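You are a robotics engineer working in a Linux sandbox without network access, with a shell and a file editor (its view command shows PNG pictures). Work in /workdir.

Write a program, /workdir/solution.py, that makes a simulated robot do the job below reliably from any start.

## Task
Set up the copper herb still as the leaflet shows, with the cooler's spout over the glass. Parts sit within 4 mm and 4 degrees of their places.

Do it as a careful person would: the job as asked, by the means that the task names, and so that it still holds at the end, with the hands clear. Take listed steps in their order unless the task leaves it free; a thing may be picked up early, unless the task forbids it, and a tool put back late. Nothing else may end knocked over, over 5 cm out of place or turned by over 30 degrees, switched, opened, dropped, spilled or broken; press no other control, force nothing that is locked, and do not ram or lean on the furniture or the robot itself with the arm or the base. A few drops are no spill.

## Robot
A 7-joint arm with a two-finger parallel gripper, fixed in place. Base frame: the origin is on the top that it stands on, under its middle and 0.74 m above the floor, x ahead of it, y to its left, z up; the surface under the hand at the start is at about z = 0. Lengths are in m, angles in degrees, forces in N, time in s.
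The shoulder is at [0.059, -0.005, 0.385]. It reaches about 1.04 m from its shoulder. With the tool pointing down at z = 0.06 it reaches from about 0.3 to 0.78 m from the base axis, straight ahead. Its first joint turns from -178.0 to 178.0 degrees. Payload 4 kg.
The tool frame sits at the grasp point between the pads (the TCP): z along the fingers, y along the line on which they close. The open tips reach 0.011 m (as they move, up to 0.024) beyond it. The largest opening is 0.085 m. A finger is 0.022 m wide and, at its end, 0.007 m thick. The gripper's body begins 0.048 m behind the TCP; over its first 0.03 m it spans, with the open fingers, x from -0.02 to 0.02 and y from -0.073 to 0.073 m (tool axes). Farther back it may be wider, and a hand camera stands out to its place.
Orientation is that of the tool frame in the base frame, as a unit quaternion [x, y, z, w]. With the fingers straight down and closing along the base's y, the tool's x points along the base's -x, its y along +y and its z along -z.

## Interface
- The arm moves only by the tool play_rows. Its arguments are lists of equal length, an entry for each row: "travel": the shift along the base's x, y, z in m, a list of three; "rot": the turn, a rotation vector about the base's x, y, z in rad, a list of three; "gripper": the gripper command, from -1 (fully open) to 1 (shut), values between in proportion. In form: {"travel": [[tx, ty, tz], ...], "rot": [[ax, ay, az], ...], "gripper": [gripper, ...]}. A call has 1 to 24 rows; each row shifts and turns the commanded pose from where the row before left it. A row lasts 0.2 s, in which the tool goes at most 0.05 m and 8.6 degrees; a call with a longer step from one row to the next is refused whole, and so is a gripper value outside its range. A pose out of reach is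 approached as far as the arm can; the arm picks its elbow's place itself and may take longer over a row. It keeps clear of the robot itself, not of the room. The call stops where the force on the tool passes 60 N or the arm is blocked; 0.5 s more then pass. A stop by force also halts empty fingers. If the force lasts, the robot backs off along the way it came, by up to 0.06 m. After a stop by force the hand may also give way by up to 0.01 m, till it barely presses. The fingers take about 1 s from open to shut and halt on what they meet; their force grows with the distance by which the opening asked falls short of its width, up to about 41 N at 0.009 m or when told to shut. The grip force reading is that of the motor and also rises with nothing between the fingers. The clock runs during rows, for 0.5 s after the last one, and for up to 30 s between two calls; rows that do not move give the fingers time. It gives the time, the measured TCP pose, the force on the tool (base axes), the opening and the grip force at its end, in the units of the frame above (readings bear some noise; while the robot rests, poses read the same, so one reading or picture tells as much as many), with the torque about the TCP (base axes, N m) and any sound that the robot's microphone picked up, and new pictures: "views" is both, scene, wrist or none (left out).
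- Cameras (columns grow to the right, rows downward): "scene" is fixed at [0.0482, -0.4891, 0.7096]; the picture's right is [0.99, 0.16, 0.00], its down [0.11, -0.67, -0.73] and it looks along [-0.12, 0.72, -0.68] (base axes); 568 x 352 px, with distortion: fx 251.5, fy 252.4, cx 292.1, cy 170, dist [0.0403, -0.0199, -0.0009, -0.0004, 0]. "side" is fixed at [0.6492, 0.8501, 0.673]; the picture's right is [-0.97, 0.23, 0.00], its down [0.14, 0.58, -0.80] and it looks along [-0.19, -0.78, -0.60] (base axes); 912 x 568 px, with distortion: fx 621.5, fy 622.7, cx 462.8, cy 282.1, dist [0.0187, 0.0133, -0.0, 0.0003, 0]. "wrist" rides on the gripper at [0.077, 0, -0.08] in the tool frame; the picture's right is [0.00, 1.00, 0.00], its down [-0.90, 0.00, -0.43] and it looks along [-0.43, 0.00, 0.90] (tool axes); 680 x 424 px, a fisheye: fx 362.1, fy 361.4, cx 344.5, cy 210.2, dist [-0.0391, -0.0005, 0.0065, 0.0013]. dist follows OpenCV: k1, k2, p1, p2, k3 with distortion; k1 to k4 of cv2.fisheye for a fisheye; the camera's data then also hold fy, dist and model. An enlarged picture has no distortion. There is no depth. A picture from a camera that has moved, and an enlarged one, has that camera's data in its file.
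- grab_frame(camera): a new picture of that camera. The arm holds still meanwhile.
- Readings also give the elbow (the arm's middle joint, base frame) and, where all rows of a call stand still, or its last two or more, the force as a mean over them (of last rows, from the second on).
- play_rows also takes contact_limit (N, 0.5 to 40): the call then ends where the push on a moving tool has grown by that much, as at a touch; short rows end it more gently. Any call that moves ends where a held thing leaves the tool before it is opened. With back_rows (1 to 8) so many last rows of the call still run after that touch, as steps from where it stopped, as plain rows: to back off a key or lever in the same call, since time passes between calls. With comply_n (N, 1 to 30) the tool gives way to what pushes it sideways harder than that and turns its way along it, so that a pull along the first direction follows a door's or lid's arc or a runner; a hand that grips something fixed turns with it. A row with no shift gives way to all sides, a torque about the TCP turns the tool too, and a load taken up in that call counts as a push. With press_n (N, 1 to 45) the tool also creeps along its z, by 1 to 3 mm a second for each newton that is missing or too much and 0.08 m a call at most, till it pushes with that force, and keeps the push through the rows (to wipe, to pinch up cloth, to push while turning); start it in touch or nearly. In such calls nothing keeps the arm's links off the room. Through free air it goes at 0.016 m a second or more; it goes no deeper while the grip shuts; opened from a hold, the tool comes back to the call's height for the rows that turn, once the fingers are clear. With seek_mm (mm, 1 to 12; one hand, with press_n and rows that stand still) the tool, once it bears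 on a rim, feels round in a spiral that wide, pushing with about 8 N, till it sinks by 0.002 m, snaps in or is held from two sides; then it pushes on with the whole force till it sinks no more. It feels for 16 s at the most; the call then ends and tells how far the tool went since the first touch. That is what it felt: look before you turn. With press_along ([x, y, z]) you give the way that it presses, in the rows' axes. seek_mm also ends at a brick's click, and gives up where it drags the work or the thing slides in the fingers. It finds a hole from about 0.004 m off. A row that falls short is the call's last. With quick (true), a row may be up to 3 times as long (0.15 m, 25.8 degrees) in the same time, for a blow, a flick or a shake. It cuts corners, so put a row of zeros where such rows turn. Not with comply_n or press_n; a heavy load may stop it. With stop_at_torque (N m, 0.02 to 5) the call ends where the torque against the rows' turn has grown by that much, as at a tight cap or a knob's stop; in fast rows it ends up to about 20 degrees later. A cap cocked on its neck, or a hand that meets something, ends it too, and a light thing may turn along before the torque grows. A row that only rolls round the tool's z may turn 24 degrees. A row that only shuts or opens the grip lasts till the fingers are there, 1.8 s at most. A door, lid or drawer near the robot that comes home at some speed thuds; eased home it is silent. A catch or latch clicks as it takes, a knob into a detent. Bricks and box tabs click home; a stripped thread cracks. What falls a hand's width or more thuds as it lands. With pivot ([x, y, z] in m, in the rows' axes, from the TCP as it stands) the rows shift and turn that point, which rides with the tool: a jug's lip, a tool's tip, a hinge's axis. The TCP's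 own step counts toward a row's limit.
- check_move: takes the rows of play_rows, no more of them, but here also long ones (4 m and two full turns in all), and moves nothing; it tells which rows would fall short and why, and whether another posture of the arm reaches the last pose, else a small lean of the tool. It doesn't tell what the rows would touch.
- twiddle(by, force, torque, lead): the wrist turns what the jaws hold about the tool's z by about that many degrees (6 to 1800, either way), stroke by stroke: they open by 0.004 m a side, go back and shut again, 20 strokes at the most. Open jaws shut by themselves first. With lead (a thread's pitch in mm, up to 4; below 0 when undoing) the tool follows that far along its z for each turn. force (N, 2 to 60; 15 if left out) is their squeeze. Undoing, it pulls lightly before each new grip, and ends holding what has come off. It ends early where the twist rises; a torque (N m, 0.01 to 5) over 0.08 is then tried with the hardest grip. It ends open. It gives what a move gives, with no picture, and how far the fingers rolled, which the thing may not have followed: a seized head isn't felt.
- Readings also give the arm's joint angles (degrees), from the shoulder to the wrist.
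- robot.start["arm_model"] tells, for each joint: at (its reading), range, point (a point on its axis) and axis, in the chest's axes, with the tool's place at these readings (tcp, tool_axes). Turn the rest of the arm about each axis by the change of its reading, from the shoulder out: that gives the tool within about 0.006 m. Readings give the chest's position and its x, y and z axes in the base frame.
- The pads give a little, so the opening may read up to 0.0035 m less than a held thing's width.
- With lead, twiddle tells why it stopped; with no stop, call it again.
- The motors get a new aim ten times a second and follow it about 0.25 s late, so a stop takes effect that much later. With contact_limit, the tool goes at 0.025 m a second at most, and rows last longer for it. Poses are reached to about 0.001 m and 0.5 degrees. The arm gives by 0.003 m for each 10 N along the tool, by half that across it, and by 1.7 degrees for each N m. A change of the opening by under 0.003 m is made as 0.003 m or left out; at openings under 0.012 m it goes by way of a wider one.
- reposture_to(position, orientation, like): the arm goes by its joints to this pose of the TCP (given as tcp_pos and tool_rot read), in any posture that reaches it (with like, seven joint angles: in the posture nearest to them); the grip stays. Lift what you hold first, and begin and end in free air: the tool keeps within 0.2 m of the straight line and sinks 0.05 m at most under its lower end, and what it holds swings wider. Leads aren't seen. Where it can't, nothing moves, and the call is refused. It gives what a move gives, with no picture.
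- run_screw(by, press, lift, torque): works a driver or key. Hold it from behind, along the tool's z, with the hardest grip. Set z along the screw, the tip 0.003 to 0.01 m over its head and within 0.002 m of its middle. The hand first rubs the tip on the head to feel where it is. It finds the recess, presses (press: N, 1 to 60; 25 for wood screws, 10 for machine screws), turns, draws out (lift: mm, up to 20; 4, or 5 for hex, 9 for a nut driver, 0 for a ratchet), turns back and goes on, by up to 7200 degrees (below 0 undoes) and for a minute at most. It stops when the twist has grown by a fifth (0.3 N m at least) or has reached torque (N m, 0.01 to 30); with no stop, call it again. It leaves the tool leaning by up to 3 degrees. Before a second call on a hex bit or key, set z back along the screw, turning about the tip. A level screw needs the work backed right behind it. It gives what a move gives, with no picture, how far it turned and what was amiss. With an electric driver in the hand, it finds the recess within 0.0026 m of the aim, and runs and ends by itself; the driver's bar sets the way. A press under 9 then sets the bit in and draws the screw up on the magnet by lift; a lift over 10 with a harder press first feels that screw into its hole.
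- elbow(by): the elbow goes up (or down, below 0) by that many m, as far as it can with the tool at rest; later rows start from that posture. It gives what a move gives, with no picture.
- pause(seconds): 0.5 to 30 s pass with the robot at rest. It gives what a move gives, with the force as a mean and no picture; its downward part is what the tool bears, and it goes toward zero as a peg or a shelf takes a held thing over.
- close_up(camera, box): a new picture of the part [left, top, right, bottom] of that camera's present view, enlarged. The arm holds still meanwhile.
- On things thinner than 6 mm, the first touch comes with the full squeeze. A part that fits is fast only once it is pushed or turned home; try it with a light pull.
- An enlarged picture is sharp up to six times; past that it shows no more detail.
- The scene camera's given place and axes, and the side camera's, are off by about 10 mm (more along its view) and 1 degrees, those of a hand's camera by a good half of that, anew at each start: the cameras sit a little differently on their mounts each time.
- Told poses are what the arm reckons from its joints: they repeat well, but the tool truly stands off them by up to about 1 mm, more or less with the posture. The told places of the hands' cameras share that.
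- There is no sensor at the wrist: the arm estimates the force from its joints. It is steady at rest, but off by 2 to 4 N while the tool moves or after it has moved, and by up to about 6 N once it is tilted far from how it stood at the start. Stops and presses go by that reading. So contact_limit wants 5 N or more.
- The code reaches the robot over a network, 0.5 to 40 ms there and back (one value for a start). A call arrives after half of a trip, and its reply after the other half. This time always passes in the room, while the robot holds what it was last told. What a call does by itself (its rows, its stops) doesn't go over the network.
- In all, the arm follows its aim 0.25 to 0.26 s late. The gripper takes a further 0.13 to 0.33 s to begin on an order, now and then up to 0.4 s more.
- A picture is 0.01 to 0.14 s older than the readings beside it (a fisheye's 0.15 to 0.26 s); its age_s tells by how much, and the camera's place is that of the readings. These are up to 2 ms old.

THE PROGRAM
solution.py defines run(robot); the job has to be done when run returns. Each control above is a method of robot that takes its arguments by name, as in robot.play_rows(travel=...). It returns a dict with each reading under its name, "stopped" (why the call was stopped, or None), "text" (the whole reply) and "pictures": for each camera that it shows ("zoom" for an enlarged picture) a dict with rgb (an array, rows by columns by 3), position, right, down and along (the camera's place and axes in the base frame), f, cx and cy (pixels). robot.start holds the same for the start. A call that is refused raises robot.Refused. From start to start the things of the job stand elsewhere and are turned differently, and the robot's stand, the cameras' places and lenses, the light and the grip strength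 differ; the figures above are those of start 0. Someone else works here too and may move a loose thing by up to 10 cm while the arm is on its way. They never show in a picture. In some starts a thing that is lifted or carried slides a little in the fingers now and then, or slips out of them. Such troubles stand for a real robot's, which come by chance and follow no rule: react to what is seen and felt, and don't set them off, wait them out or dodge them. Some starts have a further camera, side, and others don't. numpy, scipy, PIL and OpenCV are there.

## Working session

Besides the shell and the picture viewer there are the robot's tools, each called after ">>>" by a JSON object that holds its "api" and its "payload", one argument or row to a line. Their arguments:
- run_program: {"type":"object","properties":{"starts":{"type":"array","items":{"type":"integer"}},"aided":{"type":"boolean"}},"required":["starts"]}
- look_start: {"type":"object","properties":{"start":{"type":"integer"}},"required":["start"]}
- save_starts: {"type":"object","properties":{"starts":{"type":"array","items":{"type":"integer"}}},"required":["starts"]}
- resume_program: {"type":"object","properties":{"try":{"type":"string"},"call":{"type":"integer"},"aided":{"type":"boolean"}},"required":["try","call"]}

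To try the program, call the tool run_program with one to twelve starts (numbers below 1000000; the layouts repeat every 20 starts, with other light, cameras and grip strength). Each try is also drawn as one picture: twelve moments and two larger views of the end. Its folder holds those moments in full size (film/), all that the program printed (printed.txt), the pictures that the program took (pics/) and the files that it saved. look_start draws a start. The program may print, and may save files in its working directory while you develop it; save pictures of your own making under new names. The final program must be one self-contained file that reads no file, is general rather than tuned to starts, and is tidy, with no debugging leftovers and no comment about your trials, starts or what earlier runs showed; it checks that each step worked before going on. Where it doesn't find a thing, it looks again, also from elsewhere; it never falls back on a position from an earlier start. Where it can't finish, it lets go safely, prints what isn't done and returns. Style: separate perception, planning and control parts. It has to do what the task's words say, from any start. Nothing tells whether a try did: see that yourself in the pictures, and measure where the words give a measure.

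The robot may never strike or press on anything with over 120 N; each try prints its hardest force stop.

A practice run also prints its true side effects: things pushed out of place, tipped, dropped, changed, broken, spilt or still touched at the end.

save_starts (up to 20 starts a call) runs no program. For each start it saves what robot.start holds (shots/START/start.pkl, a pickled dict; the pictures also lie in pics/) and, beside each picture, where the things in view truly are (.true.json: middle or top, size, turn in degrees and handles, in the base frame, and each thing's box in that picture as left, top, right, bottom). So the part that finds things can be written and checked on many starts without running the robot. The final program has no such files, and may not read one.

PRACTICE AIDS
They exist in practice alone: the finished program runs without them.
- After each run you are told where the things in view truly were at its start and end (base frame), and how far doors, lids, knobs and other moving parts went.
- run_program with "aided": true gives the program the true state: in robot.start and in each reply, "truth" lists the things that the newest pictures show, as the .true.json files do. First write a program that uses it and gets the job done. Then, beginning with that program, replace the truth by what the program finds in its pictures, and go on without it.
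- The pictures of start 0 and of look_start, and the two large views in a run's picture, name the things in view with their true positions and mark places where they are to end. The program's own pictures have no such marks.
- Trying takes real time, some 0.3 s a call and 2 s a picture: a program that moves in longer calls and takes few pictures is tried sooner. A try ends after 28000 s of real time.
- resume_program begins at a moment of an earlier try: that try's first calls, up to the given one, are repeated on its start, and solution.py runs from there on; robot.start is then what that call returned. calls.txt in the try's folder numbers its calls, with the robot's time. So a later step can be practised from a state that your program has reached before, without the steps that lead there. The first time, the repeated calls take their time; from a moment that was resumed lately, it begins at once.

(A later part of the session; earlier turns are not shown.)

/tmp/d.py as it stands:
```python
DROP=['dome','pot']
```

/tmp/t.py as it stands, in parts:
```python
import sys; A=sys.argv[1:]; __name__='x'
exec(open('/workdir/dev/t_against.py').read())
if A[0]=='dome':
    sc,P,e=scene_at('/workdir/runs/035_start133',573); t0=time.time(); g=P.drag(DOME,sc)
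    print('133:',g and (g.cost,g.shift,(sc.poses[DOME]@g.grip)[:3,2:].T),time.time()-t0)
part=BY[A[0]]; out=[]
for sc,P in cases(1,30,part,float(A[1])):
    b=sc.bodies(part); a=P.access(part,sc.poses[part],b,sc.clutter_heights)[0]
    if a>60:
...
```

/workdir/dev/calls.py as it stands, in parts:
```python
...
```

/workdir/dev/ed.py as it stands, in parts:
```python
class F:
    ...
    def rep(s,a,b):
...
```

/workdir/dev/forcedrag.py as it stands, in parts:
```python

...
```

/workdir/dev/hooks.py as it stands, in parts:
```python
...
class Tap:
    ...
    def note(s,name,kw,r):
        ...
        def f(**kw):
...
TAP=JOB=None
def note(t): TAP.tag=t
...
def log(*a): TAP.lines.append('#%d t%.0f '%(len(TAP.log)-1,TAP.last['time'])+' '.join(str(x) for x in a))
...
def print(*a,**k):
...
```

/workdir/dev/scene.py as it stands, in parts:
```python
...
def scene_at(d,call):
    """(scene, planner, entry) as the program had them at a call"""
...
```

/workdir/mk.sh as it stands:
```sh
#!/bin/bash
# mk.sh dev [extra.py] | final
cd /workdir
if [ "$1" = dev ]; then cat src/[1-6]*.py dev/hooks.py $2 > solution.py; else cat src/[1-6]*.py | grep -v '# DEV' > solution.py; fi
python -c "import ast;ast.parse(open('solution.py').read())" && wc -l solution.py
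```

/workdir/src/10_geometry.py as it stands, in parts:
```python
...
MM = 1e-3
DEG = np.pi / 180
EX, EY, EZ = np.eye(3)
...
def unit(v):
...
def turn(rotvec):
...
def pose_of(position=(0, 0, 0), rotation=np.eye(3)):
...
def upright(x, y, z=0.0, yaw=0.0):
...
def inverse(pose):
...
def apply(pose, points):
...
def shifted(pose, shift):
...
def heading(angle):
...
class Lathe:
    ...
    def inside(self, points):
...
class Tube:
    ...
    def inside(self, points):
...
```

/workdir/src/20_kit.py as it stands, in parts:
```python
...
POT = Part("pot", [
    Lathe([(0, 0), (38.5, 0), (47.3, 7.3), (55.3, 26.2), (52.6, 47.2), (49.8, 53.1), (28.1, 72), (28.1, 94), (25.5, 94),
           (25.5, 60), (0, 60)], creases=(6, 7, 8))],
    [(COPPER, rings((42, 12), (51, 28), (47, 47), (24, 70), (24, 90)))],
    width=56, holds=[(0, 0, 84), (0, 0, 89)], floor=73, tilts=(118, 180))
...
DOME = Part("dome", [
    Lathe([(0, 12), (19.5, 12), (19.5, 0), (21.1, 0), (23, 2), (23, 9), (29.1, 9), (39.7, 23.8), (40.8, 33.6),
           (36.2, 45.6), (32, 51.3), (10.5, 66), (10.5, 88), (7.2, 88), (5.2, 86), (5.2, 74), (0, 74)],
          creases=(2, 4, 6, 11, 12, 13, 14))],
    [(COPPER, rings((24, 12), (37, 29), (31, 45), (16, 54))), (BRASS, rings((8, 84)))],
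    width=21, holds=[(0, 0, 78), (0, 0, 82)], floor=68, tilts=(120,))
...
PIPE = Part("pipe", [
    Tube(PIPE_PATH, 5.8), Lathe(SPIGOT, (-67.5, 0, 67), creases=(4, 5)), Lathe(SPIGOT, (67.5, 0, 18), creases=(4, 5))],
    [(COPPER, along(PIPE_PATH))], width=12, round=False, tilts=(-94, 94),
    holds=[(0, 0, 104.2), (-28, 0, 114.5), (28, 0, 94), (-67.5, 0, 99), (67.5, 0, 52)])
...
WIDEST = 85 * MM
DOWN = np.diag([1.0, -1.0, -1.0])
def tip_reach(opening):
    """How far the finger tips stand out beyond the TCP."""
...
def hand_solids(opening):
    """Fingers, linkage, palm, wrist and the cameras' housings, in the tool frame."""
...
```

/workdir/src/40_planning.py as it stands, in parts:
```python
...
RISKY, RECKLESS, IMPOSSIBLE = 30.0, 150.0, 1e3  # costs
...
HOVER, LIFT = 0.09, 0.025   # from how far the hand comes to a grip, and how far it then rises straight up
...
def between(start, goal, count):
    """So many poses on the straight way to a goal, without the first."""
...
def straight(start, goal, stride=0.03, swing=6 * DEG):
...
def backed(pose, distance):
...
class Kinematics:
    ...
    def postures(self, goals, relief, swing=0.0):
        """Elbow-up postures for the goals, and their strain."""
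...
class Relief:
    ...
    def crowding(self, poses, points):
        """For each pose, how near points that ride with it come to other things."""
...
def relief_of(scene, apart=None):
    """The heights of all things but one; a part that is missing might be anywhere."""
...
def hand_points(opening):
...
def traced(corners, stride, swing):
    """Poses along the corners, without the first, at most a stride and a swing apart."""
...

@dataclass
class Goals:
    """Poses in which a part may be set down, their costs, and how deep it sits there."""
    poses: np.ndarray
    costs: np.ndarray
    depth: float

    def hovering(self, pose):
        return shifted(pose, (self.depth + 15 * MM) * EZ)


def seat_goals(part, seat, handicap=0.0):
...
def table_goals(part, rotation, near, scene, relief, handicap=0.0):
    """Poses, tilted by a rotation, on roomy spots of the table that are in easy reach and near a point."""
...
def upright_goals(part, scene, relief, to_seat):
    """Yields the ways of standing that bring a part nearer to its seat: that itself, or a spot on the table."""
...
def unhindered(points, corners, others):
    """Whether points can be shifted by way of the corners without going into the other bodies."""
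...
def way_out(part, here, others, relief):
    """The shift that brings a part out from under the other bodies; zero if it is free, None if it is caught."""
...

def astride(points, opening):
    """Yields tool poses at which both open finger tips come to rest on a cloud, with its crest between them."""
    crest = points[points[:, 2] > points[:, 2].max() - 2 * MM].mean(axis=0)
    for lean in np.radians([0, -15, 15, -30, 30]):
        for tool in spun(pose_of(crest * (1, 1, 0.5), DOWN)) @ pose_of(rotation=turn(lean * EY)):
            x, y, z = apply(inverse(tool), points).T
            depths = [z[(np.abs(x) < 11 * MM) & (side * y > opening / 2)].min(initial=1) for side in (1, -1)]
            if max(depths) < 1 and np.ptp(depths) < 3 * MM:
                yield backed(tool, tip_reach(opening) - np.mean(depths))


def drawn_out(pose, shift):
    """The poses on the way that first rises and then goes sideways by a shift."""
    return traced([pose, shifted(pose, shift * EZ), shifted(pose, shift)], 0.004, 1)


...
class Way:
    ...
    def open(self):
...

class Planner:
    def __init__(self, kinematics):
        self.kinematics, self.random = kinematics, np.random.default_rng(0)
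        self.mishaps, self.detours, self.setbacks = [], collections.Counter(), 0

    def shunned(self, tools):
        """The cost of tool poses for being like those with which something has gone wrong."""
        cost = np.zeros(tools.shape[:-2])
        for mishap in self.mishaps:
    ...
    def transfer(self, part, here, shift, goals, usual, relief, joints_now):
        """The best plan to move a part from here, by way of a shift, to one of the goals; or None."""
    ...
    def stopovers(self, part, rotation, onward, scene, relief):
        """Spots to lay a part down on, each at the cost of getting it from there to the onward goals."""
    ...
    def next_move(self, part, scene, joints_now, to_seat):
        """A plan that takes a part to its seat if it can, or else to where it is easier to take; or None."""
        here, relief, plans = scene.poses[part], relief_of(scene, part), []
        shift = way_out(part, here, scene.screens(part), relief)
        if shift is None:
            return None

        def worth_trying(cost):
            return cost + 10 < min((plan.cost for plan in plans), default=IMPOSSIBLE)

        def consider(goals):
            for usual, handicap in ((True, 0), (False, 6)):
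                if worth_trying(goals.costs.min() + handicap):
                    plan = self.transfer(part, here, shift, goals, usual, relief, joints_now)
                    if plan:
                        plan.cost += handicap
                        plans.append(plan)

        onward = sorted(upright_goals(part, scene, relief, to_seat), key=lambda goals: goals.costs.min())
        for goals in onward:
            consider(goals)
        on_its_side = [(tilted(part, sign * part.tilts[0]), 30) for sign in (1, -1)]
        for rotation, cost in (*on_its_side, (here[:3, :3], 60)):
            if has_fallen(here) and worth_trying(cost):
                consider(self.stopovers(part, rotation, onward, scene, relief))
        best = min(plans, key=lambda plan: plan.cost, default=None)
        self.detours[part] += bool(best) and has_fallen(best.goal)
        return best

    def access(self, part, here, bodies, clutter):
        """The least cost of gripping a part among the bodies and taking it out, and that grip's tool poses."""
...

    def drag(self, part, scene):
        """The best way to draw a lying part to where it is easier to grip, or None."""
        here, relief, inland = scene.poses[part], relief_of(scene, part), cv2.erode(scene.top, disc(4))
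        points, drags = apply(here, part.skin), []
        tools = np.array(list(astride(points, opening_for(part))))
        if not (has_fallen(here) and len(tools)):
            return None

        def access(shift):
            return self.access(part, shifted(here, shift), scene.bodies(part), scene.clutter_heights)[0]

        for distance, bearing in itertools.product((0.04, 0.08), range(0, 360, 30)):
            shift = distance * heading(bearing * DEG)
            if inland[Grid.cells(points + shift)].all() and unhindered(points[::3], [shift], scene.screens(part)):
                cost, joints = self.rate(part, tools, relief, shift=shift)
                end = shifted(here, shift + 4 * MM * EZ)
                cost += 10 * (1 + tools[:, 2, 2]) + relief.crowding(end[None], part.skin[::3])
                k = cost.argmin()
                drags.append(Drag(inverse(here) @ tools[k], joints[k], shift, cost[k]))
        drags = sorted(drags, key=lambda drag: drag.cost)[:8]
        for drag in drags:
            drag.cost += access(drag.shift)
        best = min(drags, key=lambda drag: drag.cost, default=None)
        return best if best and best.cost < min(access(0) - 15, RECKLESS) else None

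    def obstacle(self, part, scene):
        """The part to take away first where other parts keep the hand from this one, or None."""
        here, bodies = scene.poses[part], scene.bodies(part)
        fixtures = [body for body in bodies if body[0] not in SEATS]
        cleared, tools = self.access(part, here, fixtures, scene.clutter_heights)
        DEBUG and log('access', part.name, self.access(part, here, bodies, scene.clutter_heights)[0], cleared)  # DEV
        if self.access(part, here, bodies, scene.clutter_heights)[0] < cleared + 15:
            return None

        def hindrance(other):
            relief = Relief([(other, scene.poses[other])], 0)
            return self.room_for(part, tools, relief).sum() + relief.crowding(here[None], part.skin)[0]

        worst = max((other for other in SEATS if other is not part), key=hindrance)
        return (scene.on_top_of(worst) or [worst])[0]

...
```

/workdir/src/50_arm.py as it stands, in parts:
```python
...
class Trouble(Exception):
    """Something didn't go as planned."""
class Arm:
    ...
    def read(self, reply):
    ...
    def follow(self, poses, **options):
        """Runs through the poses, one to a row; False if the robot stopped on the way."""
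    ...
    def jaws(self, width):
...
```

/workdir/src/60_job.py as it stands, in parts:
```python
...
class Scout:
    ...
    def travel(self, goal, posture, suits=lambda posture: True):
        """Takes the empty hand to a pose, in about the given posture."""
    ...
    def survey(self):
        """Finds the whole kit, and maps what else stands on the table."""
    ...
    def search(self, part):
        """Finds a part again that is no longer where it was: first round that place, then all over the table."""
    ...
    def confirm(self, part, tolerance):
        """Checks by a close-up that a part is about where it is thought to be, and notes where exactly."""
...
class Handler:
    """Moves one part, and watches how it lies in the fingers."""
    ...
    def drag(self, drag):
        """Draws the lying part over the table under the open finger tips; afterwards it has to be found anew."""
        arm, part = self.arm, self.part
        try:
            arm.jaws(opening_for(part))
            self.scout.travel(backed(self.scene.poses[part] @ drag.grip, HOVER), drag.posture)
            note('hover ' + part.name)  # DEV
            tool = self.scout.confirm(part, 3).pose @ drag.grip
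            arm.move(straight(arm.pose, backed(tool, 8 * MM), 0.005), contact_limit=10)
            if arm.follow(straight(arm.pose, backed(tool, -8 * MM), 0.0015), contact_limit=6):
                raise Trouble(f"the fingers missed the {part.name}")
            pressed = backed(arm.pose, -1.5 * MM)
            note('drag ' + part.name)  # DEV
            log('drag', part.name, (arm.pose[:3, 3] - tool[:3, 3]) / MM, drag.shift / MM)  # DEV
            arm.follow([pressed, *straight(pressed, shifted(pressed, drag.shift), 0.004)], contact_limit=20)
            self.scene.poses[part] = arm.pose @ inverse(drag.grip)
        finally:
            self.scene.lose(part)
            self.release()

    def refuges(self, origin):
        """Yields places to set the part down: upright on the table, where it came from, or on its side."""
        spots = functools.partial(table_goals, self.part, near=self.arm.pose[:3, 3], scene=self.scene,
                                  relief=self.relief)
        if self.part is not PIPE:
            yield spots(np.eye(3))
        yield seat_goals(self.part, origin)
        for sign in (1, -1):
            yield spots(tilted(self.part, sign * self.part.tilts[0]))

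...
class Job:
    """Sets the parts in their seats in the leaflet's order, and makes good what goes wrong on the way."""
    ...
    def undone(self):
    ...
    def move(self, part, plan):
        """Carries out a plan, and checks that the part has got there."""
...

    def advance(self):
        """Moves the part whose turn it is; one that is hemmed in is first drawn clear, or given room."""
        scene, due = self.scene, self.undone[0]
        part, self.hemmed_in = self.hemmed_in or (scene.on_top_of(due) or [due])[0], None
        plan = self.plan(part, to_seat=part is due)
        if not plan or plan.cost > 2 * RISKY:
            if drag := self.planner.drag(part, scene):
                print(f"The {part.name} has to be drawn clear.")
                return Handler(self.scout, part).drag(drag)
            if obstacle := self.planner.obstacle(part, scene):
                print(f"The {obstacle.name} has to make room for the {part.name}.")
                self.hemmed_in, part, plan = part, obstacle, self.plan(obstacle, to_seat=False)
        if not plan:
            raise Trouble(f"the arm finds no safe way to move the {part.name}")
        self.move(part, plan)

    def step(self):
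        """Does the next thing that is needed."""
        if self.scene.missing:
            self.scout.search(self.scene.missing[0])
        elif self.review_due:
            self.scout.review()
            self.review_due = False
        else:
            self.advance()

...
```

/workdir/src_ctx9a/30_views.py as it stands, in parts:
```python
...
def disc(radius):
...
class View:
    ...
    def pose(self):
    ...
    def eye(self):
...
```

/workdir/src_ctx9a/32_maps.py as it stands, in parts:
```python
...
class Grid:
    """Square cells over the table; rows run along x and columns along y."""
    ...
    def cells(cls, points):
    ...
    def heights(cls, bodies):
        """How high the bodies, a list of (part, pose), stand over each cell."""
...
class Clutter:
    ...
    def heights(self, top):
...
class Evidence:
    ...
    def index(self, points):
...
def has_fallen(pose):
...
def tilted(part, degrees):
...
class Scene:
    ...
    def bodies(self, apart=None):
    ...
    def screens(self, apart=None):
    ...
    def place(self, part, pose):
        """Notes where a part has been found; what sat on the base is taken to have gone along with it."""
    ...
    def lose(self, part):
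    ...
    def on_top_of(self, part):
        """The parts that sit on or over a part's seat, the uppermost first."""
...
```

```bash
cd /workdir && grep -n "^class Scene" -A110 src/32_maps.py | cut -d- -f2- | cut -c1-130; grep -n "def scene_at" -A16 dev/*.py | cut -c1-200
```

```text
299:class Scene:
    """What is known of the table: its extent, where the parts are and how high other things stand."""
    EASIEST_FIRST = (BASE, POT, DOME, COOLER, PIPE, STAND, BASKET, BURNER, GLASS)

    def __init__(self):
        self.poses, self.lost = {PEDESTAL: np.eye(4)}, {}
        self.top, self.clutter = np.zeros(Grid.SHAPE, np.uint8), Clutter([])
        self.clutter_heights = np.full(Grid.SHAPE, TALLEST, np.float32)

    @property
    def missing(self):
        return [part for part in self.EASIEST_FIRST if part not in self.poses]

    def bodies(self, apart=None):
        return [(part, pose) for part, pose in self.poses.items() if part is not apart]

    def screens(self, apart=None):
        return [(part.solids, pose) for part, pose in self.bodies(apart)]

    def map_clutter(self, views):
        self.clutter.add(views, self.bodies())
        self.clutter_heights = self.clutter.heights(self.top)

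    def floors(self):
        """How high over each cell a part may have come to rest; below 0 off the table."""
        return np.where(self.top, cv2.dilate(Grid.heights(self.bodies()), disc(6)), -1)

    def place(self, part, pose):
        """Notes where a part has been found; what sat on the base is taken to have gone along with it."""
        if part is BASE:
            self.poses[BASE] = self.lost[BASE]
            for rider in list(filter(self.in_place, SEATS)):
                self.poses[rider] = pose @ inverse(self.lost[BASE]) @ self.poses[rider]
        if part is PIPE and on_its_feet(pose):
            self.poses[REST] = pose
        self.poses[part] = pose

    def lose(self, part):
        if part in self.poses:
            self.lost[part] = self.poses.pop(part)

    def drawn_seat(self, part):
        """Where a part belongs, going by the base alone."""
        return self.poses[BASE] @ upright(SEATS[part].x * MM, 0, SEATS[part].z * MM)

    def seat(self, part):
        """Where a part belongs, going by the parts that it rests on; in the stack, their play isn't let to add up."""
        drawn, centres = self.drawn_seat(part), np.array([self.poses[bearer][:2, 3] for bearer in SEATS[part].bearers])
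        if len(centres) == 2:
            return upright(*centres.mean(axis=0), drawn[2, 3], np.arctan2(*(centres[1] - centres[0])[::-1]))
        return upright(*0.6 * centres[0] + 0.4 * drawn[:2, 3], drawn[2, 3]) if len(centres) else drawn

    def in_place(self, part):
        return (BASE in self.poses and part in self.poses and all(map(self.in_place, SEATS[part].bearers))
                and alike(part, self.poses[part], self.seat(part), 3 * MM, 2 * DEG))

    def on_top_of(self, part):
        """The parts that sit on or over a part's seat, the uppermost first."""
        under = {part}
        for other, seat in SEATS.items():
            if under & {*seat.bearers, *seat.covers}:
                under.add(other)
        return [other for other in reversed(SEATS) if other in under - {part} and other in self.poses
                and alike(other, self.poses[other], self.drawn_seat(other), 25 * MM, 45 * DEG)]
dev/scene.py:15:def scene_at(d,call):
dev/scene.py-16-    """(scene, planner, entry) as the program had them at a call"""
dev/scene.py-17-    L=pickle.load(open(d+'/log.pkl','rb')); sc=Scene(); sc.poses={BY[n]:p for n,p in L[call]['poses'].items()}
dev/scene.py-18-    C=[e['clutter'] for e in L[:call+1] if 'clutter' in e]
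dev/scene.py-19-    if C: sc.clutter_heights,sc.top=pickle.loads(zlib.decompress(C[-1]))
dev/scene.py-20-    e=dict(L[call]); e['q']=np.radians([x for x in L[:call+1] if 'joint angles' in x][-1]['joint angles']); e['tool']=pose_of(e['tcp'],Rotation.from_quat(e['rot']).as_matrix())
dev/scene.py-21-    return sc,Planner(Kinematics(start_of(int(d.split('start')[1])))),e
dev/scene.py-22-
dev/scene.py-23-def view_at(d,call):
dev/scene.py-24-    E,m=read_run(d); e=[x for x in E if x['call']==call][0]
dev/scene.py-25-    if e['cal'] is not None: m.pose=e['cal']
dev/scene.py-26-    return view_of(e),e
dev/scene.py-27-def overlay(view,items,scale=1):
dev/scene.py-28-    im=np.ascontiguousarray(view.rgb[...,::-1]); im=cv2.resize(im,None,fx=scale,fy=scale)
dev/scene.py-29-    for part,pose,col in items:
dev/scene.py-30-        o=Outline(view,part,pose,1*MM)
dev/scene.py-31-        for p in o.pixels: cv2.circle(im,tuple(int(x) for x in (p+.5)*scale),1,col,-1)
```

```bash
cd /workdir && cat > /tmp/t3.py <<'EOF'
exec(open('/workdir/dev/maps.py').read())
sc,P,e=scene_at('/workdir/runs/039_start8',197)
def show():
    for part in (POT,PIPE):
        rel=relief_of(sc,part); here=sc.poses[part]
        print(part.name,'way_out',way_out(part,here,sc.screens(part),rel),'access',P.access(part,here,sc.bodies(part),sc.clutter_heights)[0])
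        pl=P.next_move(part,sc,e['q'],part is POT); print('  plan',pl and (round(pl.cost,1),pl.goal[:3,3],pl.way_out))
    g=P.drag(POT,sc); print('drag',g and (g.cost,g.shift)); print('obst',P.obstacle(POT,sc).name if P.obstacle(POT,sc) else None)
show()
sc.place(PIPE,upright(.561,-.025,0,-61*DEG)); print('true pipe'); show()
EOF
python /tmp/t3.py 2>&1 | cut -c1-200
```

```text
pot way_out [0. 0. 0.] access 1000.0
  plan None
pipe way_out [0. 0. 0.] access 3.2809866418404496
  plan None
drag None
obst pipe
true pipe
pot way_out [-0.01 -0.02  0.01] access 1000.0
  plan None
pipe way_out [0. 0. 0.] access 3.2374394439309837
  plan None
drag None
obst pipe
```

```bash
cd /workdir && PYTHONPATH=dev python - <<'EOF'
from ed import F
with F('src/40_planning.py') as f:
    f.rep("""        on_its_side = [(tilted(part, sign * part.tilts[0]), 30) for sign in (1, -1)]
        for rotation, cost in (*on_its_side, (here[:3, :3], 60)):
            if has_fallen(here) and worth_trying(cost):
                consider(self.stopovers(part, rotation, onward, scene, relief))
""","""        lying = [(tilted(part, sign * part.tilts[0]), 30) for sign in (1, -1) if has_fallen(here) or not onward]
        for rotation, cost in lying + [(here[:3, :3], 60)] * has_fallen(here):
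            if worth_trying(cost):
                consider(self.stopovers(part, rotation, onward or [seat_goals(part, here)], scene, relief))
""")
with F('src/60_job.py') as f:
    f.rep("""            pressed = backed(arm.pose, -1.5 * MM)
""","")
    f.rep("""            arm.follow([pressed, *straight(pressed, shifted(pressed, drag.shift), 0.004)], contact_limit=20)
""","""            arm.follow([arm.pose] * 4 + between(arm.pose, shifted(arm.pose, drag.shift), 20), press_n=10)
""")
    f.rep("""        if not plan:
            raise Trouble(f"the arm finds no safe way to move the {part.name}")
""","""        if not plan:
            scene.lose(part)
            raise Trouble(f"the arm finds no safe way to move the {part.name}")
""")
EOF
grep -n "def has_fallen" -A3 src/*.py; ./mk.sh dev && python /tmp/t3.py 2>&1 | cut -c1-200; cat runs/039_start1/calls.txt | sed -n '178,182p' | cut -c1-150
```

```text
src/32_maps.py:177:def has_fallen(pose):
src/32_maps.py-178-    return lean_of(pose) > 40 * DEG
src/32_maps.py-179-
src/32_maps.py-180-
2366 solution.py
pot way_out [0. 0. 0.] access 1000.0
Traceback (most recent call last):
  File "/tmp/t3.py", line 9, in <module>
    show()
    ~~~~^^
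  File "/tmp/t3.py", line 7, in show
    pl=P.next_move(part,sc,e['q'],part is POT); print('  plan',pl and (round(pl.cost,1),pl.goal[:3,3],pl.way_out))
  File "/workdir/src/40_planning.py", line 561, in next_move
    for rotation, cost in lying + [(here[:3, :3], 60)] * has_fallen(here):
                                  ~~~~~~~~~~~~~~~~~~~~~^~~~~~~~~~~~~~~~~~
TypeError: can't multiply sequence by non-int of type 'numpy.bool'
178 378.5 s play_rows
179 379.5 s pause
180 379.5 s close_up
181 394.0 s play_rows
182 399.3 s play_rows
```

```bash
cd /workdir && PYTHONPATH=dev python - <<'EOF'
from ed import F
with F('src/40_planning.py') as f:
    f.rep("""        lying = [(tilted(part, sign * part.tilts[0]), 30) for sign in (1, -1) if has_fallen(here) or not onward]
        for rotation, cost in lying + [(here[:3, :3], 60)] * has_fallen(here):
            if worth_trying(cost):
""","""        on_its_side = [(tilted(part, sign * part.tilts[0]), 30) for sign in (1, -1)]
        for rotation, cost in [*on_its_side, (here[:3, :3], 60)] if has_fallen(here) else on_its_side:
            if (has_fallen(here) or not onward) and worth_trying(cost):
""")
EOF
./mk.sh dev && python /tmp/t3.py 2>&1 | cut -c1-200;  echo "RESTORE=('039_start1',180)" > /tmp/d.py; cat > dev/dragonly.py <<'EOF'

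def _run(self):
    self.scout.survey(); scene=self.scene; part=self.undone[0]
    for k in range(5):
        acc=self.planner.access; here=scene.poses[part]
        if not has_fallen(here): break
        self.planner.access=lambda p,h,b,c:(1e3,None) if np.allclose(h,here) else acc(p,h,b,c)+np.random.uniform(0,10)*np.array([1,0]) [0] if 0 else ((1e3,None) if np.allclose(h,here) else (acc(p,h,b,c)[0]+np.random.uniform(0,10),None))
        drag=self.planner.drag(part,scene); del self.planner.access
        log('FORCED',part.name,drag and round(drag.cost,1), here[:3,3]/MM)
        if not drag: break
        try: Handler(self.scout,part).drag(drag)
        except Trouble as t: print(t)
        self.scout.search(part)
        log('AFTER',part.name,(apply(scene.poses[part],part.centre)-apply(here,part.centre))/MM,drag.shift/MM,'axis turned %.0f'%np.degrees(np.arccos(np.clip(scene.poses[part][:3,2]@here[:3,2],-1,1))), 'shift in tool', ((here@drag.grip)[:3,:3].T@drag.shift)/MM)
Job.run=_run
EOF
./mk.sh dev '/tmp/d.py dev/restore.py dev/dragonly.py'
```

```text
2366 solution.py
pot way_out [0. 0. 0.] access 1000.0
  plan None
pipe way_out [0. 0. 0.] access 3.2809866418404496
  plan None
drag None
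obst pipe
true pipe
pot way_out [-0.01 -0.02  0.01] access 1000.0
  plan None
pipe way_out [0. 0. 0.] access 3.2374394439309837
  plan None
drag None
obst pipe
2395 solution.py
```

>>> {"api": "resume_program", "payload": {
  "try": "039_start1",
  "call": 180,
  "aided": true
}}

```text
start 1: the program ran to its end; ended at 381 s after 2 calls; force stops 0; side effects: none; picture: runs/040_start1/film.png
truly, at the start (base frame, m): still base middle [0.299, 0.001, 0.058], turned 60.0 degrees; spirit burner middle [0.554, 0.139, 0.02], turned 75.0 degrees; iron pot stand middle [0.611, 0.263, 0.029], turned -143.0 degrees; copper still pot middle [0.536, -0.019, 0.047], turned -136.0 degrees; herb basket middle [0.632, 0.075, 0.022], turned -156.0 degrees; copper onion dome middle [0.051, -0.191, 0.044], turned 127.0 degrees; liqueur glass middle [0.07, -0.302, 0.034], turned -25.0 degrees; copper cooler middle [0.261, -0.303, 0.053], turned -10.0 degrees; swan neck pipe middle [0.383, -0.192, 0.074], turned -165.0 degrees; pipe rest middle [0.383, -0.192, 0.04], turned -165.0 degrees; leaflet middle [0.578, -0.338, 0.133], turned -140.0 degrees; wicker basket middle [0.863, 0.0, 0.065], turned -133.0 degrees
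truly, at the end (base frame, m): still base middle [0.299, 0.001, 0.058], turned 60.0 degrees; spirit burner middle [0.254, -0.077, 0.035], turned -61.0 degrees; iron pot stand middle [0.253, -0.076, 0.044], turned -81.0 degrees; copper still pot middle [0.359, -0.111, 0.059], turned -138.0 degrees; herb basket middle [0.632, 0.075, 0.022], turned -156.0 degrees; copper onion dome middle [0.051, -0.191, 0.044], turned 127.0 degrees; liqueur glass middle [0.356, 0.097, 0.049], turned 124.0 degrees; copper cooler middle [0.261, -0.303, 0.053], turned -10.0 degrees; swan neck pipe middle [0.389, -0.2, 0.074], turned -171.0 degrees; pipe rest middle [0.389, -0.2, 0.04], turned -171.0 degrees; leaflet middle [0.578, -0.338, 0.133], turned -140.0 degrees
resumed ['stopped', 'text', 'time', 'tcp_pos', 'tool_rot', 'wrist_force', 'moment', 'grip_width', 'gripper_force', 'joint angles', 'elbow', 'chest position', 'chest axes', '1.82 times; it has an f, cx and cy of its own', 'truth', 'pictures', 'arm_model']
Traceback (most recent call last):
  File "solution.py", line 2364, in run
    try: _run(TAP)
         ~~~~^^^^^
  File "solution.py", line 2383, in _run
    self.scout.survey(); scene=self.scene; part=self.undone[0]
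    ^^^^^^^^^^^^^^^^^
AttributeError: 'function' object has no attribute 'survey'
```

```bash
cd /workdir && sed -i 's/def _run(self)/def _dragrun(self)/; s/Job.run=_run/Job.run=_dragrun/' dev/dragonly.py && cat > /tmp/t4.py <<'EOF'
exec(open('/workdir/dev/maps.py').read())
sc,P,e=scene_at('/workdir/runs/039_start8',197)
part=PIPE; rel=relief_of(sc,part); here=sc.poses[part]
print(list(upright_goals(part,sc,rel,False)))
for sign in (1,-1):
    rot=tilted(part,sign*part.tilts[0]); g=table_goals(part,rot,here[:3,3],sc,rel,15); print(g.costs.min(), g.poses[0][:3,3])
    g=P.stopovers(part,rot,[seat_goals(part,here)],sc,rel); print(g.costs.min())
    for usual in (True,False):
        pl=P.transfer(part,here,np.zeros(3),g,usual,rel,e['q']); print(usual,pl and pl.cost)
EOF
python /tmp/t4.py 2>&1 | cut -c1-200; echo "RESTORE=('039_start1',180)" > /tmp/d.py; ./mk.sh dev '/tmp/d.py dev/restore.py dev/dragonly.py'
```

```text
[]
16.855225654752807 [0.46 0.06 0.01]
1016.8552256547528
True None
False None
16.855225654752807 [0.46 0.21 0.01]
153.40749229378133
True None
False None
2395 solution.py
```

>>> {"api": "resume_program", "payload": {
  "try": "039_start1",
  "call": 180,
  "aided": true
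}}

```text
start 1: the program ran to its end; ended at 927 s after 188 calls; force stops 0; side effects: none; picture: runs/041_start1/film.png
truly, at the start (base frame, m): still base middle [0.299, 0.001, 0.058], turned 60.0 degrees; spirit burner middle [0.554, 0.139, 0.02], turned 75.0 degrees; iron pot stand middle [0.611, 0.263, 0.029], turned -143.0 degrees; copper still pot middle [0.536, -0.019, 0.047], turned -136.0 degrees; herb basket middle [0.632, 0.075, 0.022], turned -156.0 degrees; copper onion dome middle [0.051, -0.191, 0.044], turned 127.0 degrees; liqueur glass middle [0.07, -0.302, 0.034], turned -25.0 degrees; copper cooler middle [0.261, -0.303, 0.053], turned -10.0 degrees; swan neck pipe middle [0.383, -0.192, 0.074], turned -165.0 degrees; pipe rest middle [0.383, -0.192, 0.04], turned -165.0 degrees; leaflet middle [0.578, -0.338, 0.133], turned -140.0 degrees; wicker basket middle [0.863, 0.0, 0.065], turned -133.0 degrees
truly, at the end (base frame, m): still base middle [0.299, 0.001, 0.058], turned 60.0 degrees; spirit burner middle [0.254, -0.077, 0.035], turned -61.0 degrees; iron pot stand middle [0.253, -0.076, 0.044], turned -81.0 degrees; copper still pot middle [0.385, -0.075, 0.046], turned 29.0 degrees; herb basket middle [0.632, 0.075, 0.022], turned -156.0 degrees; copper onion dome middle [0.051, -0.191, 0.044], turned 127.0 degrees; liqueur glass middle [0.356, 0.097, 0.049], turned 124.0 degrees; copper cooler middle [0.261, -0.303, 0.053], turned -10.0 degrees; swan neck pipe middle [0.389, -0.2, 0.074], turned -171.0 degrees; pipe rest middle [0.389, -0.2, 0.04], turned -171.0 degrees; leaflet middle [0.578, -0.338, 0.133], turned -140.0 degrees
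resumed ['stopped', 'text', 'time', 'tcp_pos', 'tool_rot', 'wrist_force', 'moment', 'grip_width', 'gripper_force', 'joint angles', 'elbow', 'chest position', 'chest axes', '1.82 times; it has an f, cx and cy of its own', 'truth', 'pictures', 'arm_model']
#186 Not in place: pot, herb basket, dome, cooler, pipe
```

```bash
cd /workdir && grep -E 'FORCED|AFTER| drag |PRINT S|PRINT the' runs/041_start1/log.txt | cut -c1-170; python dev/calls.py runs/041_start1 7 12 | cut -c1-200
```

```text
#0 t380 FORCED pot 5.7 [ 317.8 -124.9   42.6]
#8 t410 drag pot [-0.4 -1.5 -3.2] [34.6 20.   0. ]
#39 t509 AFTER pot [-0.3 -0.5 -0.5] [34.6 20.   0. ] axis turned 5 shift in tool [ 38.6   0.  -10.4]
#39 t509 FORCED pot 4.7 [ 318.9 -129.1   42.2]
#46 t535 drag pot [-1.   0.6 -3.7] [40.  69.3  0. ]
#73 t623 AFTER pot [ 6.9 24.7 -2.3] [40.  69.3  0. ] axis turned 26 shift in tool [ 66.9 -40.  -17.9]
#73 t623 FORCED pot 2.2 [ 333.9 -120.7   50.5]
#80 t647 drag pot [-0.1 -1.1 -4. ] [34.6 20.   0. ]
#110 t729 AFTER pot [ 19.   13.  -10.4] [34.6 20.   0. ] axis turned 35 shift in tool [ 38.6   0.  -10.4]
#110 t729 FORCED pot 4.0 [ 359.1 -106.7   68. ]
#117 t748 drag pot [ 0.4 -0.7 -1.9] [80.  0.  0.]
#145 t822 AFTER pot [-0.4 -0.2 -0.2] [80.  0.  0.] axis turned 1 shift in tool [ 54.6  56.6 -14.6]
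#145 t822 FORCED pot 2.6 [ 359.2 -107.1   68.2]
#154 t847 drag pot [ 0.6 -1.  -2.7] [20.  34.6  0. ]
#186 t927 AFTER pot [ 0.  -0.4  0.1] [20.  34.6  0. ] axis turned 0 shift in tool [ 37.3 -10.4 -10. ]
7 play_rows hover pot 406.7 [0.3553, -0.1089, 0.1083] w 0.08 0.1 [-0.9, -0.7, 1.9]  
8 play_rows hover pot 409.5 [0.3535, -0.1114, 0.098] w 0.0804 0.7 [0.1, -0.3, 4.5] stopped in row 11: the force on the tool changed by as much  
9 play_rows drag pot 415.3 [0.3838, -0.092, 0.0815] w 0.0804 0.0 [-1.5, 1.0, 3.3]  
10 play_rows drag pot 416.0 [0.3838, -0.0921, 0.0816] w 0.0804 0.1 [-1.5, 1.0, 3.2]  
11 play_rows drag pot 419.7 [0.4015, -0.081, 0.1585] w 0.0804 0.0 [-0.9, -0.1, 3.3]  
12 play_rows search pot 422.4 [0.433, -0.0356, 0.2346] w 0.0804 0.1 [-0.2, 0.3, 2.9]  
```

```bash
cd /workdir && rm -rf src_ctx10a && cp -r src src_ctx10a && PYTHONPATH=dev python - <<'EOF'
from ed import F
with F('src/40_planning.py') as f:
    f.rep("""        for rotation, cost in [*on_its_side, (here[:3, :3], 60)] if has_fallen(here) else on_its_side:
            if (has_fallen(here) or not onward) and worth_trying(cost):
                consider(self.stopovers(part, rotation, onward or [seat_goals(part, here)], scene, relief))
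""","""        for rotation, cost in (*on_its_side, (here[:3, :3], 60)):
            if has_fallen(here) and worth_trying(cost):
                consider(self.stopovers(part, rotation, onward, scene, relief))
""")
s=open('src/40_planning.py').read()
a=s.index("def astride("); b=s.index("def drawn_out(")
s=s[:a]+'''def behind(points, ahead):
    """Yields tool poses at which the shut fingers stand just behind a cloud that is to be pushed ahead."""
    tips = points.mean(axis=0) * (1, 1, 0.7)
    for yaw, lean in itertools.product(np.radians([0, 90, 180, 270]), np.radians([0, -20, 20])):
        rotation = turn((np.arctan2(ahead[1], ahead[0]) + yaw) * EZ) @ DOWN @ turn(lean * EY)
        tool = backed(pose_of(tips, rotation), tip_reach(0))
        while any(solid.inside(apply(inverse(tool), points)).any() for solid in hand_solids(0)):
            tool = shifted(tool, -4 * MM * ahead)
        yield shifted(tool, -6 * MM * ahead)


'''+s[b:]
a=s.index("@dataclass\nclass Drag"); b=s.index("class Planner")
s=s[:a]+'''@dataclass
class Push:
    """How a lying part is pushed clear: the tool's pose in its frame, the posture over it, and the shift."""
    stance: np.ndarray
    posture: np.ndarray
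    shift: np.ndarray
    cost: float


'''+s[b:]
a=s.index("    def drag(self"); b=s.index("    def obstacle(")
s=s[:a]+'''    def pushes(self, part, scene):
        """Yields the pushes for which a lying part and the hand have room."""
        here, inland = scene.poses[part], cv2.erode(scene.top, disc(10))
        points, others = apply(here, part.skin[::3]), relief_of(scene, part)
        for distance, bearing in itertools.product((0.04, 0.08), np.arange(0, 360, 30) * DEG):
            shift = distance * heading(bearing)
            if inland[Grid.cells(points + shift)].all() and unhindered(points, [shift], scene.screens(part)):
                tools = np.array(list(behind(points, heading(bearing))))
                joints, cost = self.kinematics.postures(pose_of(HOVER * EZ) @ tools, others)
                cost += np.max([others.crowding(pose_of(step) @ tools, hand_points(0))
                                for step in (HOVER * EZ, 0 * EZ, shift / 2, shift)], axis=0)
                cost += others.crowding(shifted(here, shift + 4 * MM * EZ)[None], part.skin[::3])
                k = np.argmin(cost + self.shunned(tools))
                yield Push(inverse(here) @ tools[k], joints[k], shift, cost[k])

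    def push(self, part, scene):
        """The best way to push a lying part to where it is easier to grip, or None."""
        def access(shift):
            return self.access(part, shifted(scene.poses[part], shift), scene.bodies(part), scene.clutter_heights)[0]

        pushes = sorted(self.pushes(part, scene), key=lambda push: push.cost)[:8]
        for push in pushes:
            push.cost += access(push.shift)
        best = min(pushes, key=lambda push: push.cost, default=None)
        return best if best and best.cost < min(access(0) - 15, RECKLESS) else None

'''+s[b:]
open('src/40_planning.py','w').write(s)
s=open('src/60_job.py').read()
a=s.index("    def drag(self"); b=s.index("    def refuges(")
s=s[:a]+'''    def push(self, push):
        """Pushes the lying part over the table with the shut fingers; afterwards it has to be found anew."""
        arm, scene, part = self.arm, self.scene, self.part
        try:
            self.scout.travel(shifted(scene.poses[part] @ push.stance, HOVER * EZ), push.posture)
            note('hover ' + part.name)  # DEV
            stance = self.scout.confirm(part, 3).pose @ push.stance
            self.planner.mishaps.append(stance)
            arm.jaws(0)
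            arm.move(straight(arm.pose, stance, 0.005), contact_limit=10)
            note('push ' + part.name)  # DEV
            arm.follow(straight(stance, shifted(stance, push.shift + 8 * MM * unit(push.shift)), 0.003),
                       contact_limit=15)
            log('push', part.name, (arm.pose[:3, 3] - stance[:3, 3]) / MM, push.shift / MM, bool(arm.stopped))  # DEV
        finally:
            scene.lose(part)
            clear = shifted(arm.pose, -6 * MM * unit(push.shift))
            arm.follow(traced([arm.pose, clear, shifted(clear, HOVER * EZ)], 0.005, 1), contact_limit=15)
            arm.jaws(WIDEST)

'''+s[b:]
a=s.index("    def advance(self"); b=s.index("    def step(self")
s=s[:a]+'''    def advance(self):
        """Moves the part whose turn it is; one that is hemmed in is first pushed clear, or given room."""
        scene, due = self.scene, self.undone[0]
        part, self.hemmed_in = self.hemmed_in or (scene.on_top_of(due) or [due])[0], None
        plan = self.plan(part, to_seat=part is due)
        if not plan or plan.cost > 2 * RISKY:
            if has_fallen(scene.poses[part]) and (push := self.planner.push(part, scene)):
                print(f"The {part.name} has to be pushed clear.")
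                self.review_due = True
                return Handler(self.scout, part).push(push)
            obstacle = self.planner.obstacle(part, scene)
            if obstacle and (clearing := self.plan(obstacle, to_seat=False)):
                print(f"The {obstacle.name} has to make room for the {part.name}.")
                self.hemmed_in, part, plan = part, obstacle, clearing
        if not plan:
            scene.lose(part)
            raise Trouble(f"the arm finds no safe way to move the {part.name}")
        self.move(part, plan)

'''+s[b:]
open('src/60_job.py','w').write(s)
EOF
./mk.sh dev; sed -i 's/P\.drag/P.push/g; s/g\.grip/g.stance/' /tmp/t.py /tmp/t3.py; python /tmp/t.py dome 120 && python /tmp/t.py pot 118; python /tmp/t3.py 2>&1 | grep drag
```

```text
2370 solution.py
133: (np.float64(57.29353849306532), array([ 0.02, -0.03,  0.  ]), array([[-0.  ,  0.  , -1.  ],
       [ 0.27, -0.27,  0.05]])) 6.676729679107666
dome 5 73 47 10 NONE 85 7 6 10 3 25 NONE 3 13 2 NONE NONE 2
pot 4 3 5 3 5 6 92 20 5 3 0 5
drag None
drag None
```

```bash
cd /workdir && python - <<'EOF'
s=open('src/60_job.py').read()
a=s.index("    def advance(self"); b=s.index("    def step(self")
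s=s[:a]+'''    def advance(self):
        """Moves the part whose turn it is; one that is hemmed in is first given room, or pushed clear."""
        scene, due = self.scene, self.undone[0]
        part, self.hemmed_in = self.hemmed_in or (scene.on_top_of(due) or [due])[0], None
        plan = self.plan(part, to_seat=part is due)
        if not plan or plan.cost > 2 * RISKY:
            obstacle = self.planner.obstacle(part, scene)
            if obstacle and (clearing := self.plan(obstacle, to_seat=False)):
                print(f"The {obstacle.name} has to make room for the {part.name}.")
                self.hemmed_in, part, plan = part, obstacle, clearing
            elif has_fallen(scene.poses[part]) and (push := self.planner.push(part, scene)):
                print(f"The {part.name} has to be pushed clear.")
                self.review_due = True
                return Handler(self.scout, part).push(push)
        if not plan:
            scene.lose(part)
            raise Trouble(f"the arm finds no safe way to move the {part.name}")
        self.move(part, plan)

'''+s[b:]
open('src/60_job.py','w').write(s)
EOF
sed -i 's/planner\.drag/planner.push/; s/)\.drag(drag)/).push(drag)/; s/drag\.grip/drag.stance/' dev/dragonly.py dev/forcedrag.py; echo "RESTORE=('039_start1',180)" > /tmp/d.py; ./mk.sh dev '/tmp/d.py dev/restore.py dev/dragonly.py'
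```

```text
2399 solution.py
```

>>> {"api": "resume_program", "payload": {
  "try": "039_start1",
  "call": 180,
  "aided": true
}}

```text
start 1: the program ran to its end; ended at 627 s after 77 calls; force stops 0; side effects: none; picture: runs/042_start1/film.png
truly, at the start (base frame, m): still base middle [0.299, 0.001, 0.058], turned 60.0 degrees; spirit burner middle [0.554, 0.139, 0.02], turned 75.0 degrees; iron pot stand middle [0.611, 0.263, 0.029], turned -143.0 degrees; copper still pot middle [0.536, -0.019, 0.047], turned -136.0 degrees; herb basket middle [0.632, 0.075, 0.022], turned -156.0 degrees; copper onion dome middle [0.051, -0.191, 0.044], turned 127.0 degrees; liqueur glass middle [0.07, -0.302, 0.034], turned -25.0 degrees; copper cooler middle [0.261, -0.303, 0.053], turned -10.0 degrees; swan neck pipe middle [0.383, -0.192, 0.074], turned -165.0 degrees; pipe rest middle [0.383, -0.192, 0.04], turned -165.0 degrees; leaflet middle [0.578, -0.338, 0.133], turned -140.0 degrees; wicker basket middle [0.863, 0.0, 0.065], turned -133.0 degrees
truly, at the end (base frame, m): still base middle [0.299, 0.001, 0.058], turned 60.0 degrees; spirit burner middle [0.254, -0.077, 0.035], turned -61.0 degrees; iron pot stand middle [0.253, -0.076, 0.044], turned -81.0 degrees; copper still pot middle [0.354, -0.112, 0.054], turned -153.0 degrees; herb basket middle [0.632, 0.075, 0.022], turned -156.0 degrees; copper onion dome middle [0.051, -0.191, 0.044], turned 127.0 degrees; liqueur glass middle [0.356, 0.097, 0.049], turned 124.0 degrees; copper cooler middle [0.261, -0.303, 0.053], turned -10.0 degrees; swan neck pipe middle [0.389, -0.2, 0.074], turned -171.0 degrees; pipe rest middle [0.389, -0.2, 0.04], turned -171.0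 degrees; leaflet middle [0.578, -0.338, 0.133], turned -140.0 degrees
resumed ['stopped', 'text', 'time', 'tcp_pos', 'tool_rot', 'wrist_force', 'moment', 'grip_width', 'gripper_force', 'joint angles', 'elbow', 'chest position', 'chest axes', '1.82 times; it has an f, cx and cy of its own', 'truth', 'pictures', 'arm_model']
#75 Not in place: pot, herb basket, dome, cooler, pipe
```

```bash
cd /workdir && grep -E 'FORCED|AFTER| push |PRINT S|PRINT the' runs/042_start1/log.txt | cut -c1-170; echo "RESTORE=('039_start1',380)" > /tmp/d.py; ./mk.sh dev '/tmp/d.py dev/restore.py dev/dragonly.py'
```

```text
#0 t381 FORCED pot 5.6 [ 317.8 -124.9   42.6]
#8 t415 push pot [76.8 44.8 -1.5] [69.3 40.   0. ] False
#38 t509 AFTER pot [47.2 31.3 -1.4] [69.3 40.   0. ] axis turned 2 shift in tool [  0. -80.  -0.]
#38 t509 FORCED pot 2.7 [365.5 -95.5  41.6]
#48 t548 push pot [-41.6 -24.5  -0.1] [-34.6 -20.    0. ] False
#75 t627 AFTER pot [-52.7 -32.   -3.9] [-34.6 -20.    0. ] axis turned 62 shift in tool [40.  0.  0.]
2399 solution.py
```

>>> {"api": "resume_program", "payload": {
  "try": "039_start1",
  "call": 380,
  "aided": true
}}

```text
start 1: the program ran to its end; ended at 1355 s after 174 calls; force stops 0; side effects: none; picture: runs/043_start1/film.png
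truly, at the start (base frame, m): still base middle [0.299, 0.001, 0.058], turned 60.0 degrees; spirit burner middle [0.554, 0.139, 0.02], turned 75.0 degrees; iron pot stand middle [0.611, 0.263, 0.029], turned -143.0 degrees; copper still pot middle [0.536, -0.019, 0.047], turned -136.0 degrees; herb basket middle [0.632, 0.075, 0.022], turned -156.0 degrees; copper onion dome middle [0.051, -0.191, 0.044], turned 127.0 degrees; liqueur glass middle [0.07, -0.302, 0.034], turned -25.0 degrees; copper cooler middle [0.261, -0.303, 0.053], turned -10.0 degrees; swan neck pipe middle [0.383, -0.192, 0.074], turned -165.0 degrees; pipe rest middle [0.383, -0.192, 0.04], turned -165.0 degrees; leaflet middle [0.578, -0.338, 0.133], turned -140.0 degrees; wicker basket middle [0.863, 0.0, 0.065], turned -133.0 degrees
truly, at the end (base frame, m): still base middle [0.299, 0.001, 0.058], turned 60.0 degrees; spirit burner middle [0.254, -0.077, 0.035], turned -61.0 degrees; iron pot stand middle [0.253, -0.076, 0.044], turned -81.0 degrees; copper still pot middle [0.255, -0.076, 0.113], turned 168.0 degrees; herb basket middle [0.254, -0.076, 0.154], turned -6.0 degrees; copper onion dome middle [0.079, -0.395, 0.031], turned 7.0 degrees; liqueur glass middle [0.356, 0.097, 0.049], turned 124.0 degrees; copper cooler middle [0.261, -0.303, 0.053], turned -10.0 degrees; swan neck pipe middle [0.389, -0.2, 0.074], turned -171.0 degrees; funnel middle [0.17, -0.552, 0.063], turned -115.0 degrees; lid middle [0.332, -0.587, 0.167], turned -135.0 degrees; measuring jug middle [0.007, -0.601, 0.073], turned -65.0 degrees; glass storage jar middle [0.332, -0.587, 0.082], turned -135.0 degrees; pipe rest middle [0.389, -0.2, 0.04], turned -171.0 degrees; lid middle [0.24, -0.707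, 0.246], turned -125.0 degrees; liqueur bottle middle [0.24, -0.707, 0.127], turned -125.0 degrees
resumed ['stopped', 'text', 'time', 'tcp_pos', 'tool_rot', 'wrist_force', 'moment', 'grip_width', 'gripper_force', 'joint angles', 'elbow', 'chest position', 'chest axes', '2.41 times; it has an f, cx and cy of its own', 'truth', 'pictures', 'arm_model']
#172 Not in place: dome, cooler, pipe
```

```bash
cd /workdir && grep -E 'FORCED|AFTER| push |PRINT S|PRINT the' runs/043_start1/log.txt | cut -c1-170
```

```text
#0 t873 FORCED dome 15.4 [ 166.5 -340.9   52.8]
#11 t911 push dome [-44.2 -76.5   0.8] [-40.  -69.3   0. ] False
#35 t971 AFTER dome [-38.4 -64.3   0.2] [-40.  -69.3   0. ] axis turned 9 shift in tool [-0. 80.  0.]
#35 t971 FORCED dome 5.1 [ 121.4 -404.4   52.9]
#42 t998 push dome [ 23.2 -41.2  -0.5] [ 20.  -34.6   0. ] False
#68 t1064 AFTER dome [ 19.7 -29.7   0.1] [ 20.  -34.6   0. ] axis turned 7 shift in tool [ 0. 40.  0.]
#68 t1064 FORCED dome 6.6 [ 146.7 -434.9   53.1]
#77 t1093 push dome [-40.5  23.8   0.6] [-34.6  20.    0. ] False
#104 t1160 AFTER dome [-33.9  17.6  -0.5] [-34.6  20.    0. ] axis turned 3 shift in tool [-0. 40. -0.]
#104 t1160 FORCED dome 8.0 [ 114.7 -417.4   52.6]
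#112 t1192 push dome [ -0.5 -47.3   0.5] [ -0. -40.   0.] False
#136 t1250 AFTER dome [ -1.7 -34.5   0.5] [ -0. -40.   0.] axis turned 2 shift in tool [  0. -40.   0.]
#136 t1250 FORCED dome 8.1 [ 111.4 -451.8   53.1]
#145 t1285 push dome [-41.4  24.2   0.1] [-34.6  20.    0. ] False
#172 t1354 AFTER dome [-34.4  18.   -0.2] [-34.6  20.    0. ] axis turned 2 shift in tool [  0. -40.  -0.]
```

```bash
cd /workdir && cat > dev/fakedome.py <<'EOF'

_adv2=Job.advance
def _advance_fake(self):
    st=TAP.__dict__.setdefault('fake',{'n':0})
    if self.undone[0] is PIPE and not st['n']:
        st['n']=1; real=self.scene.poses[DOME]
        goals=table_goals(DOME,np.eye(3),real[:3,3],self.scene,relief_of(self.scene,DOME))
        self.move(DOME,self.plan(DOME,False)); self.scene.clutter_heights=np.maximum(self.scene.clutter_heights,Grid.heights([(DOME,self.scene.poses[DOME])]))
        self.scene.poses[DOME]=real; self.review_due=False; log('FAKED')
    return _adv2(self)
Job.advance=_advance_fake
EOF
./mk.sh dev 'dev/fakedome.py'
```

```text
2381 solution.py
```

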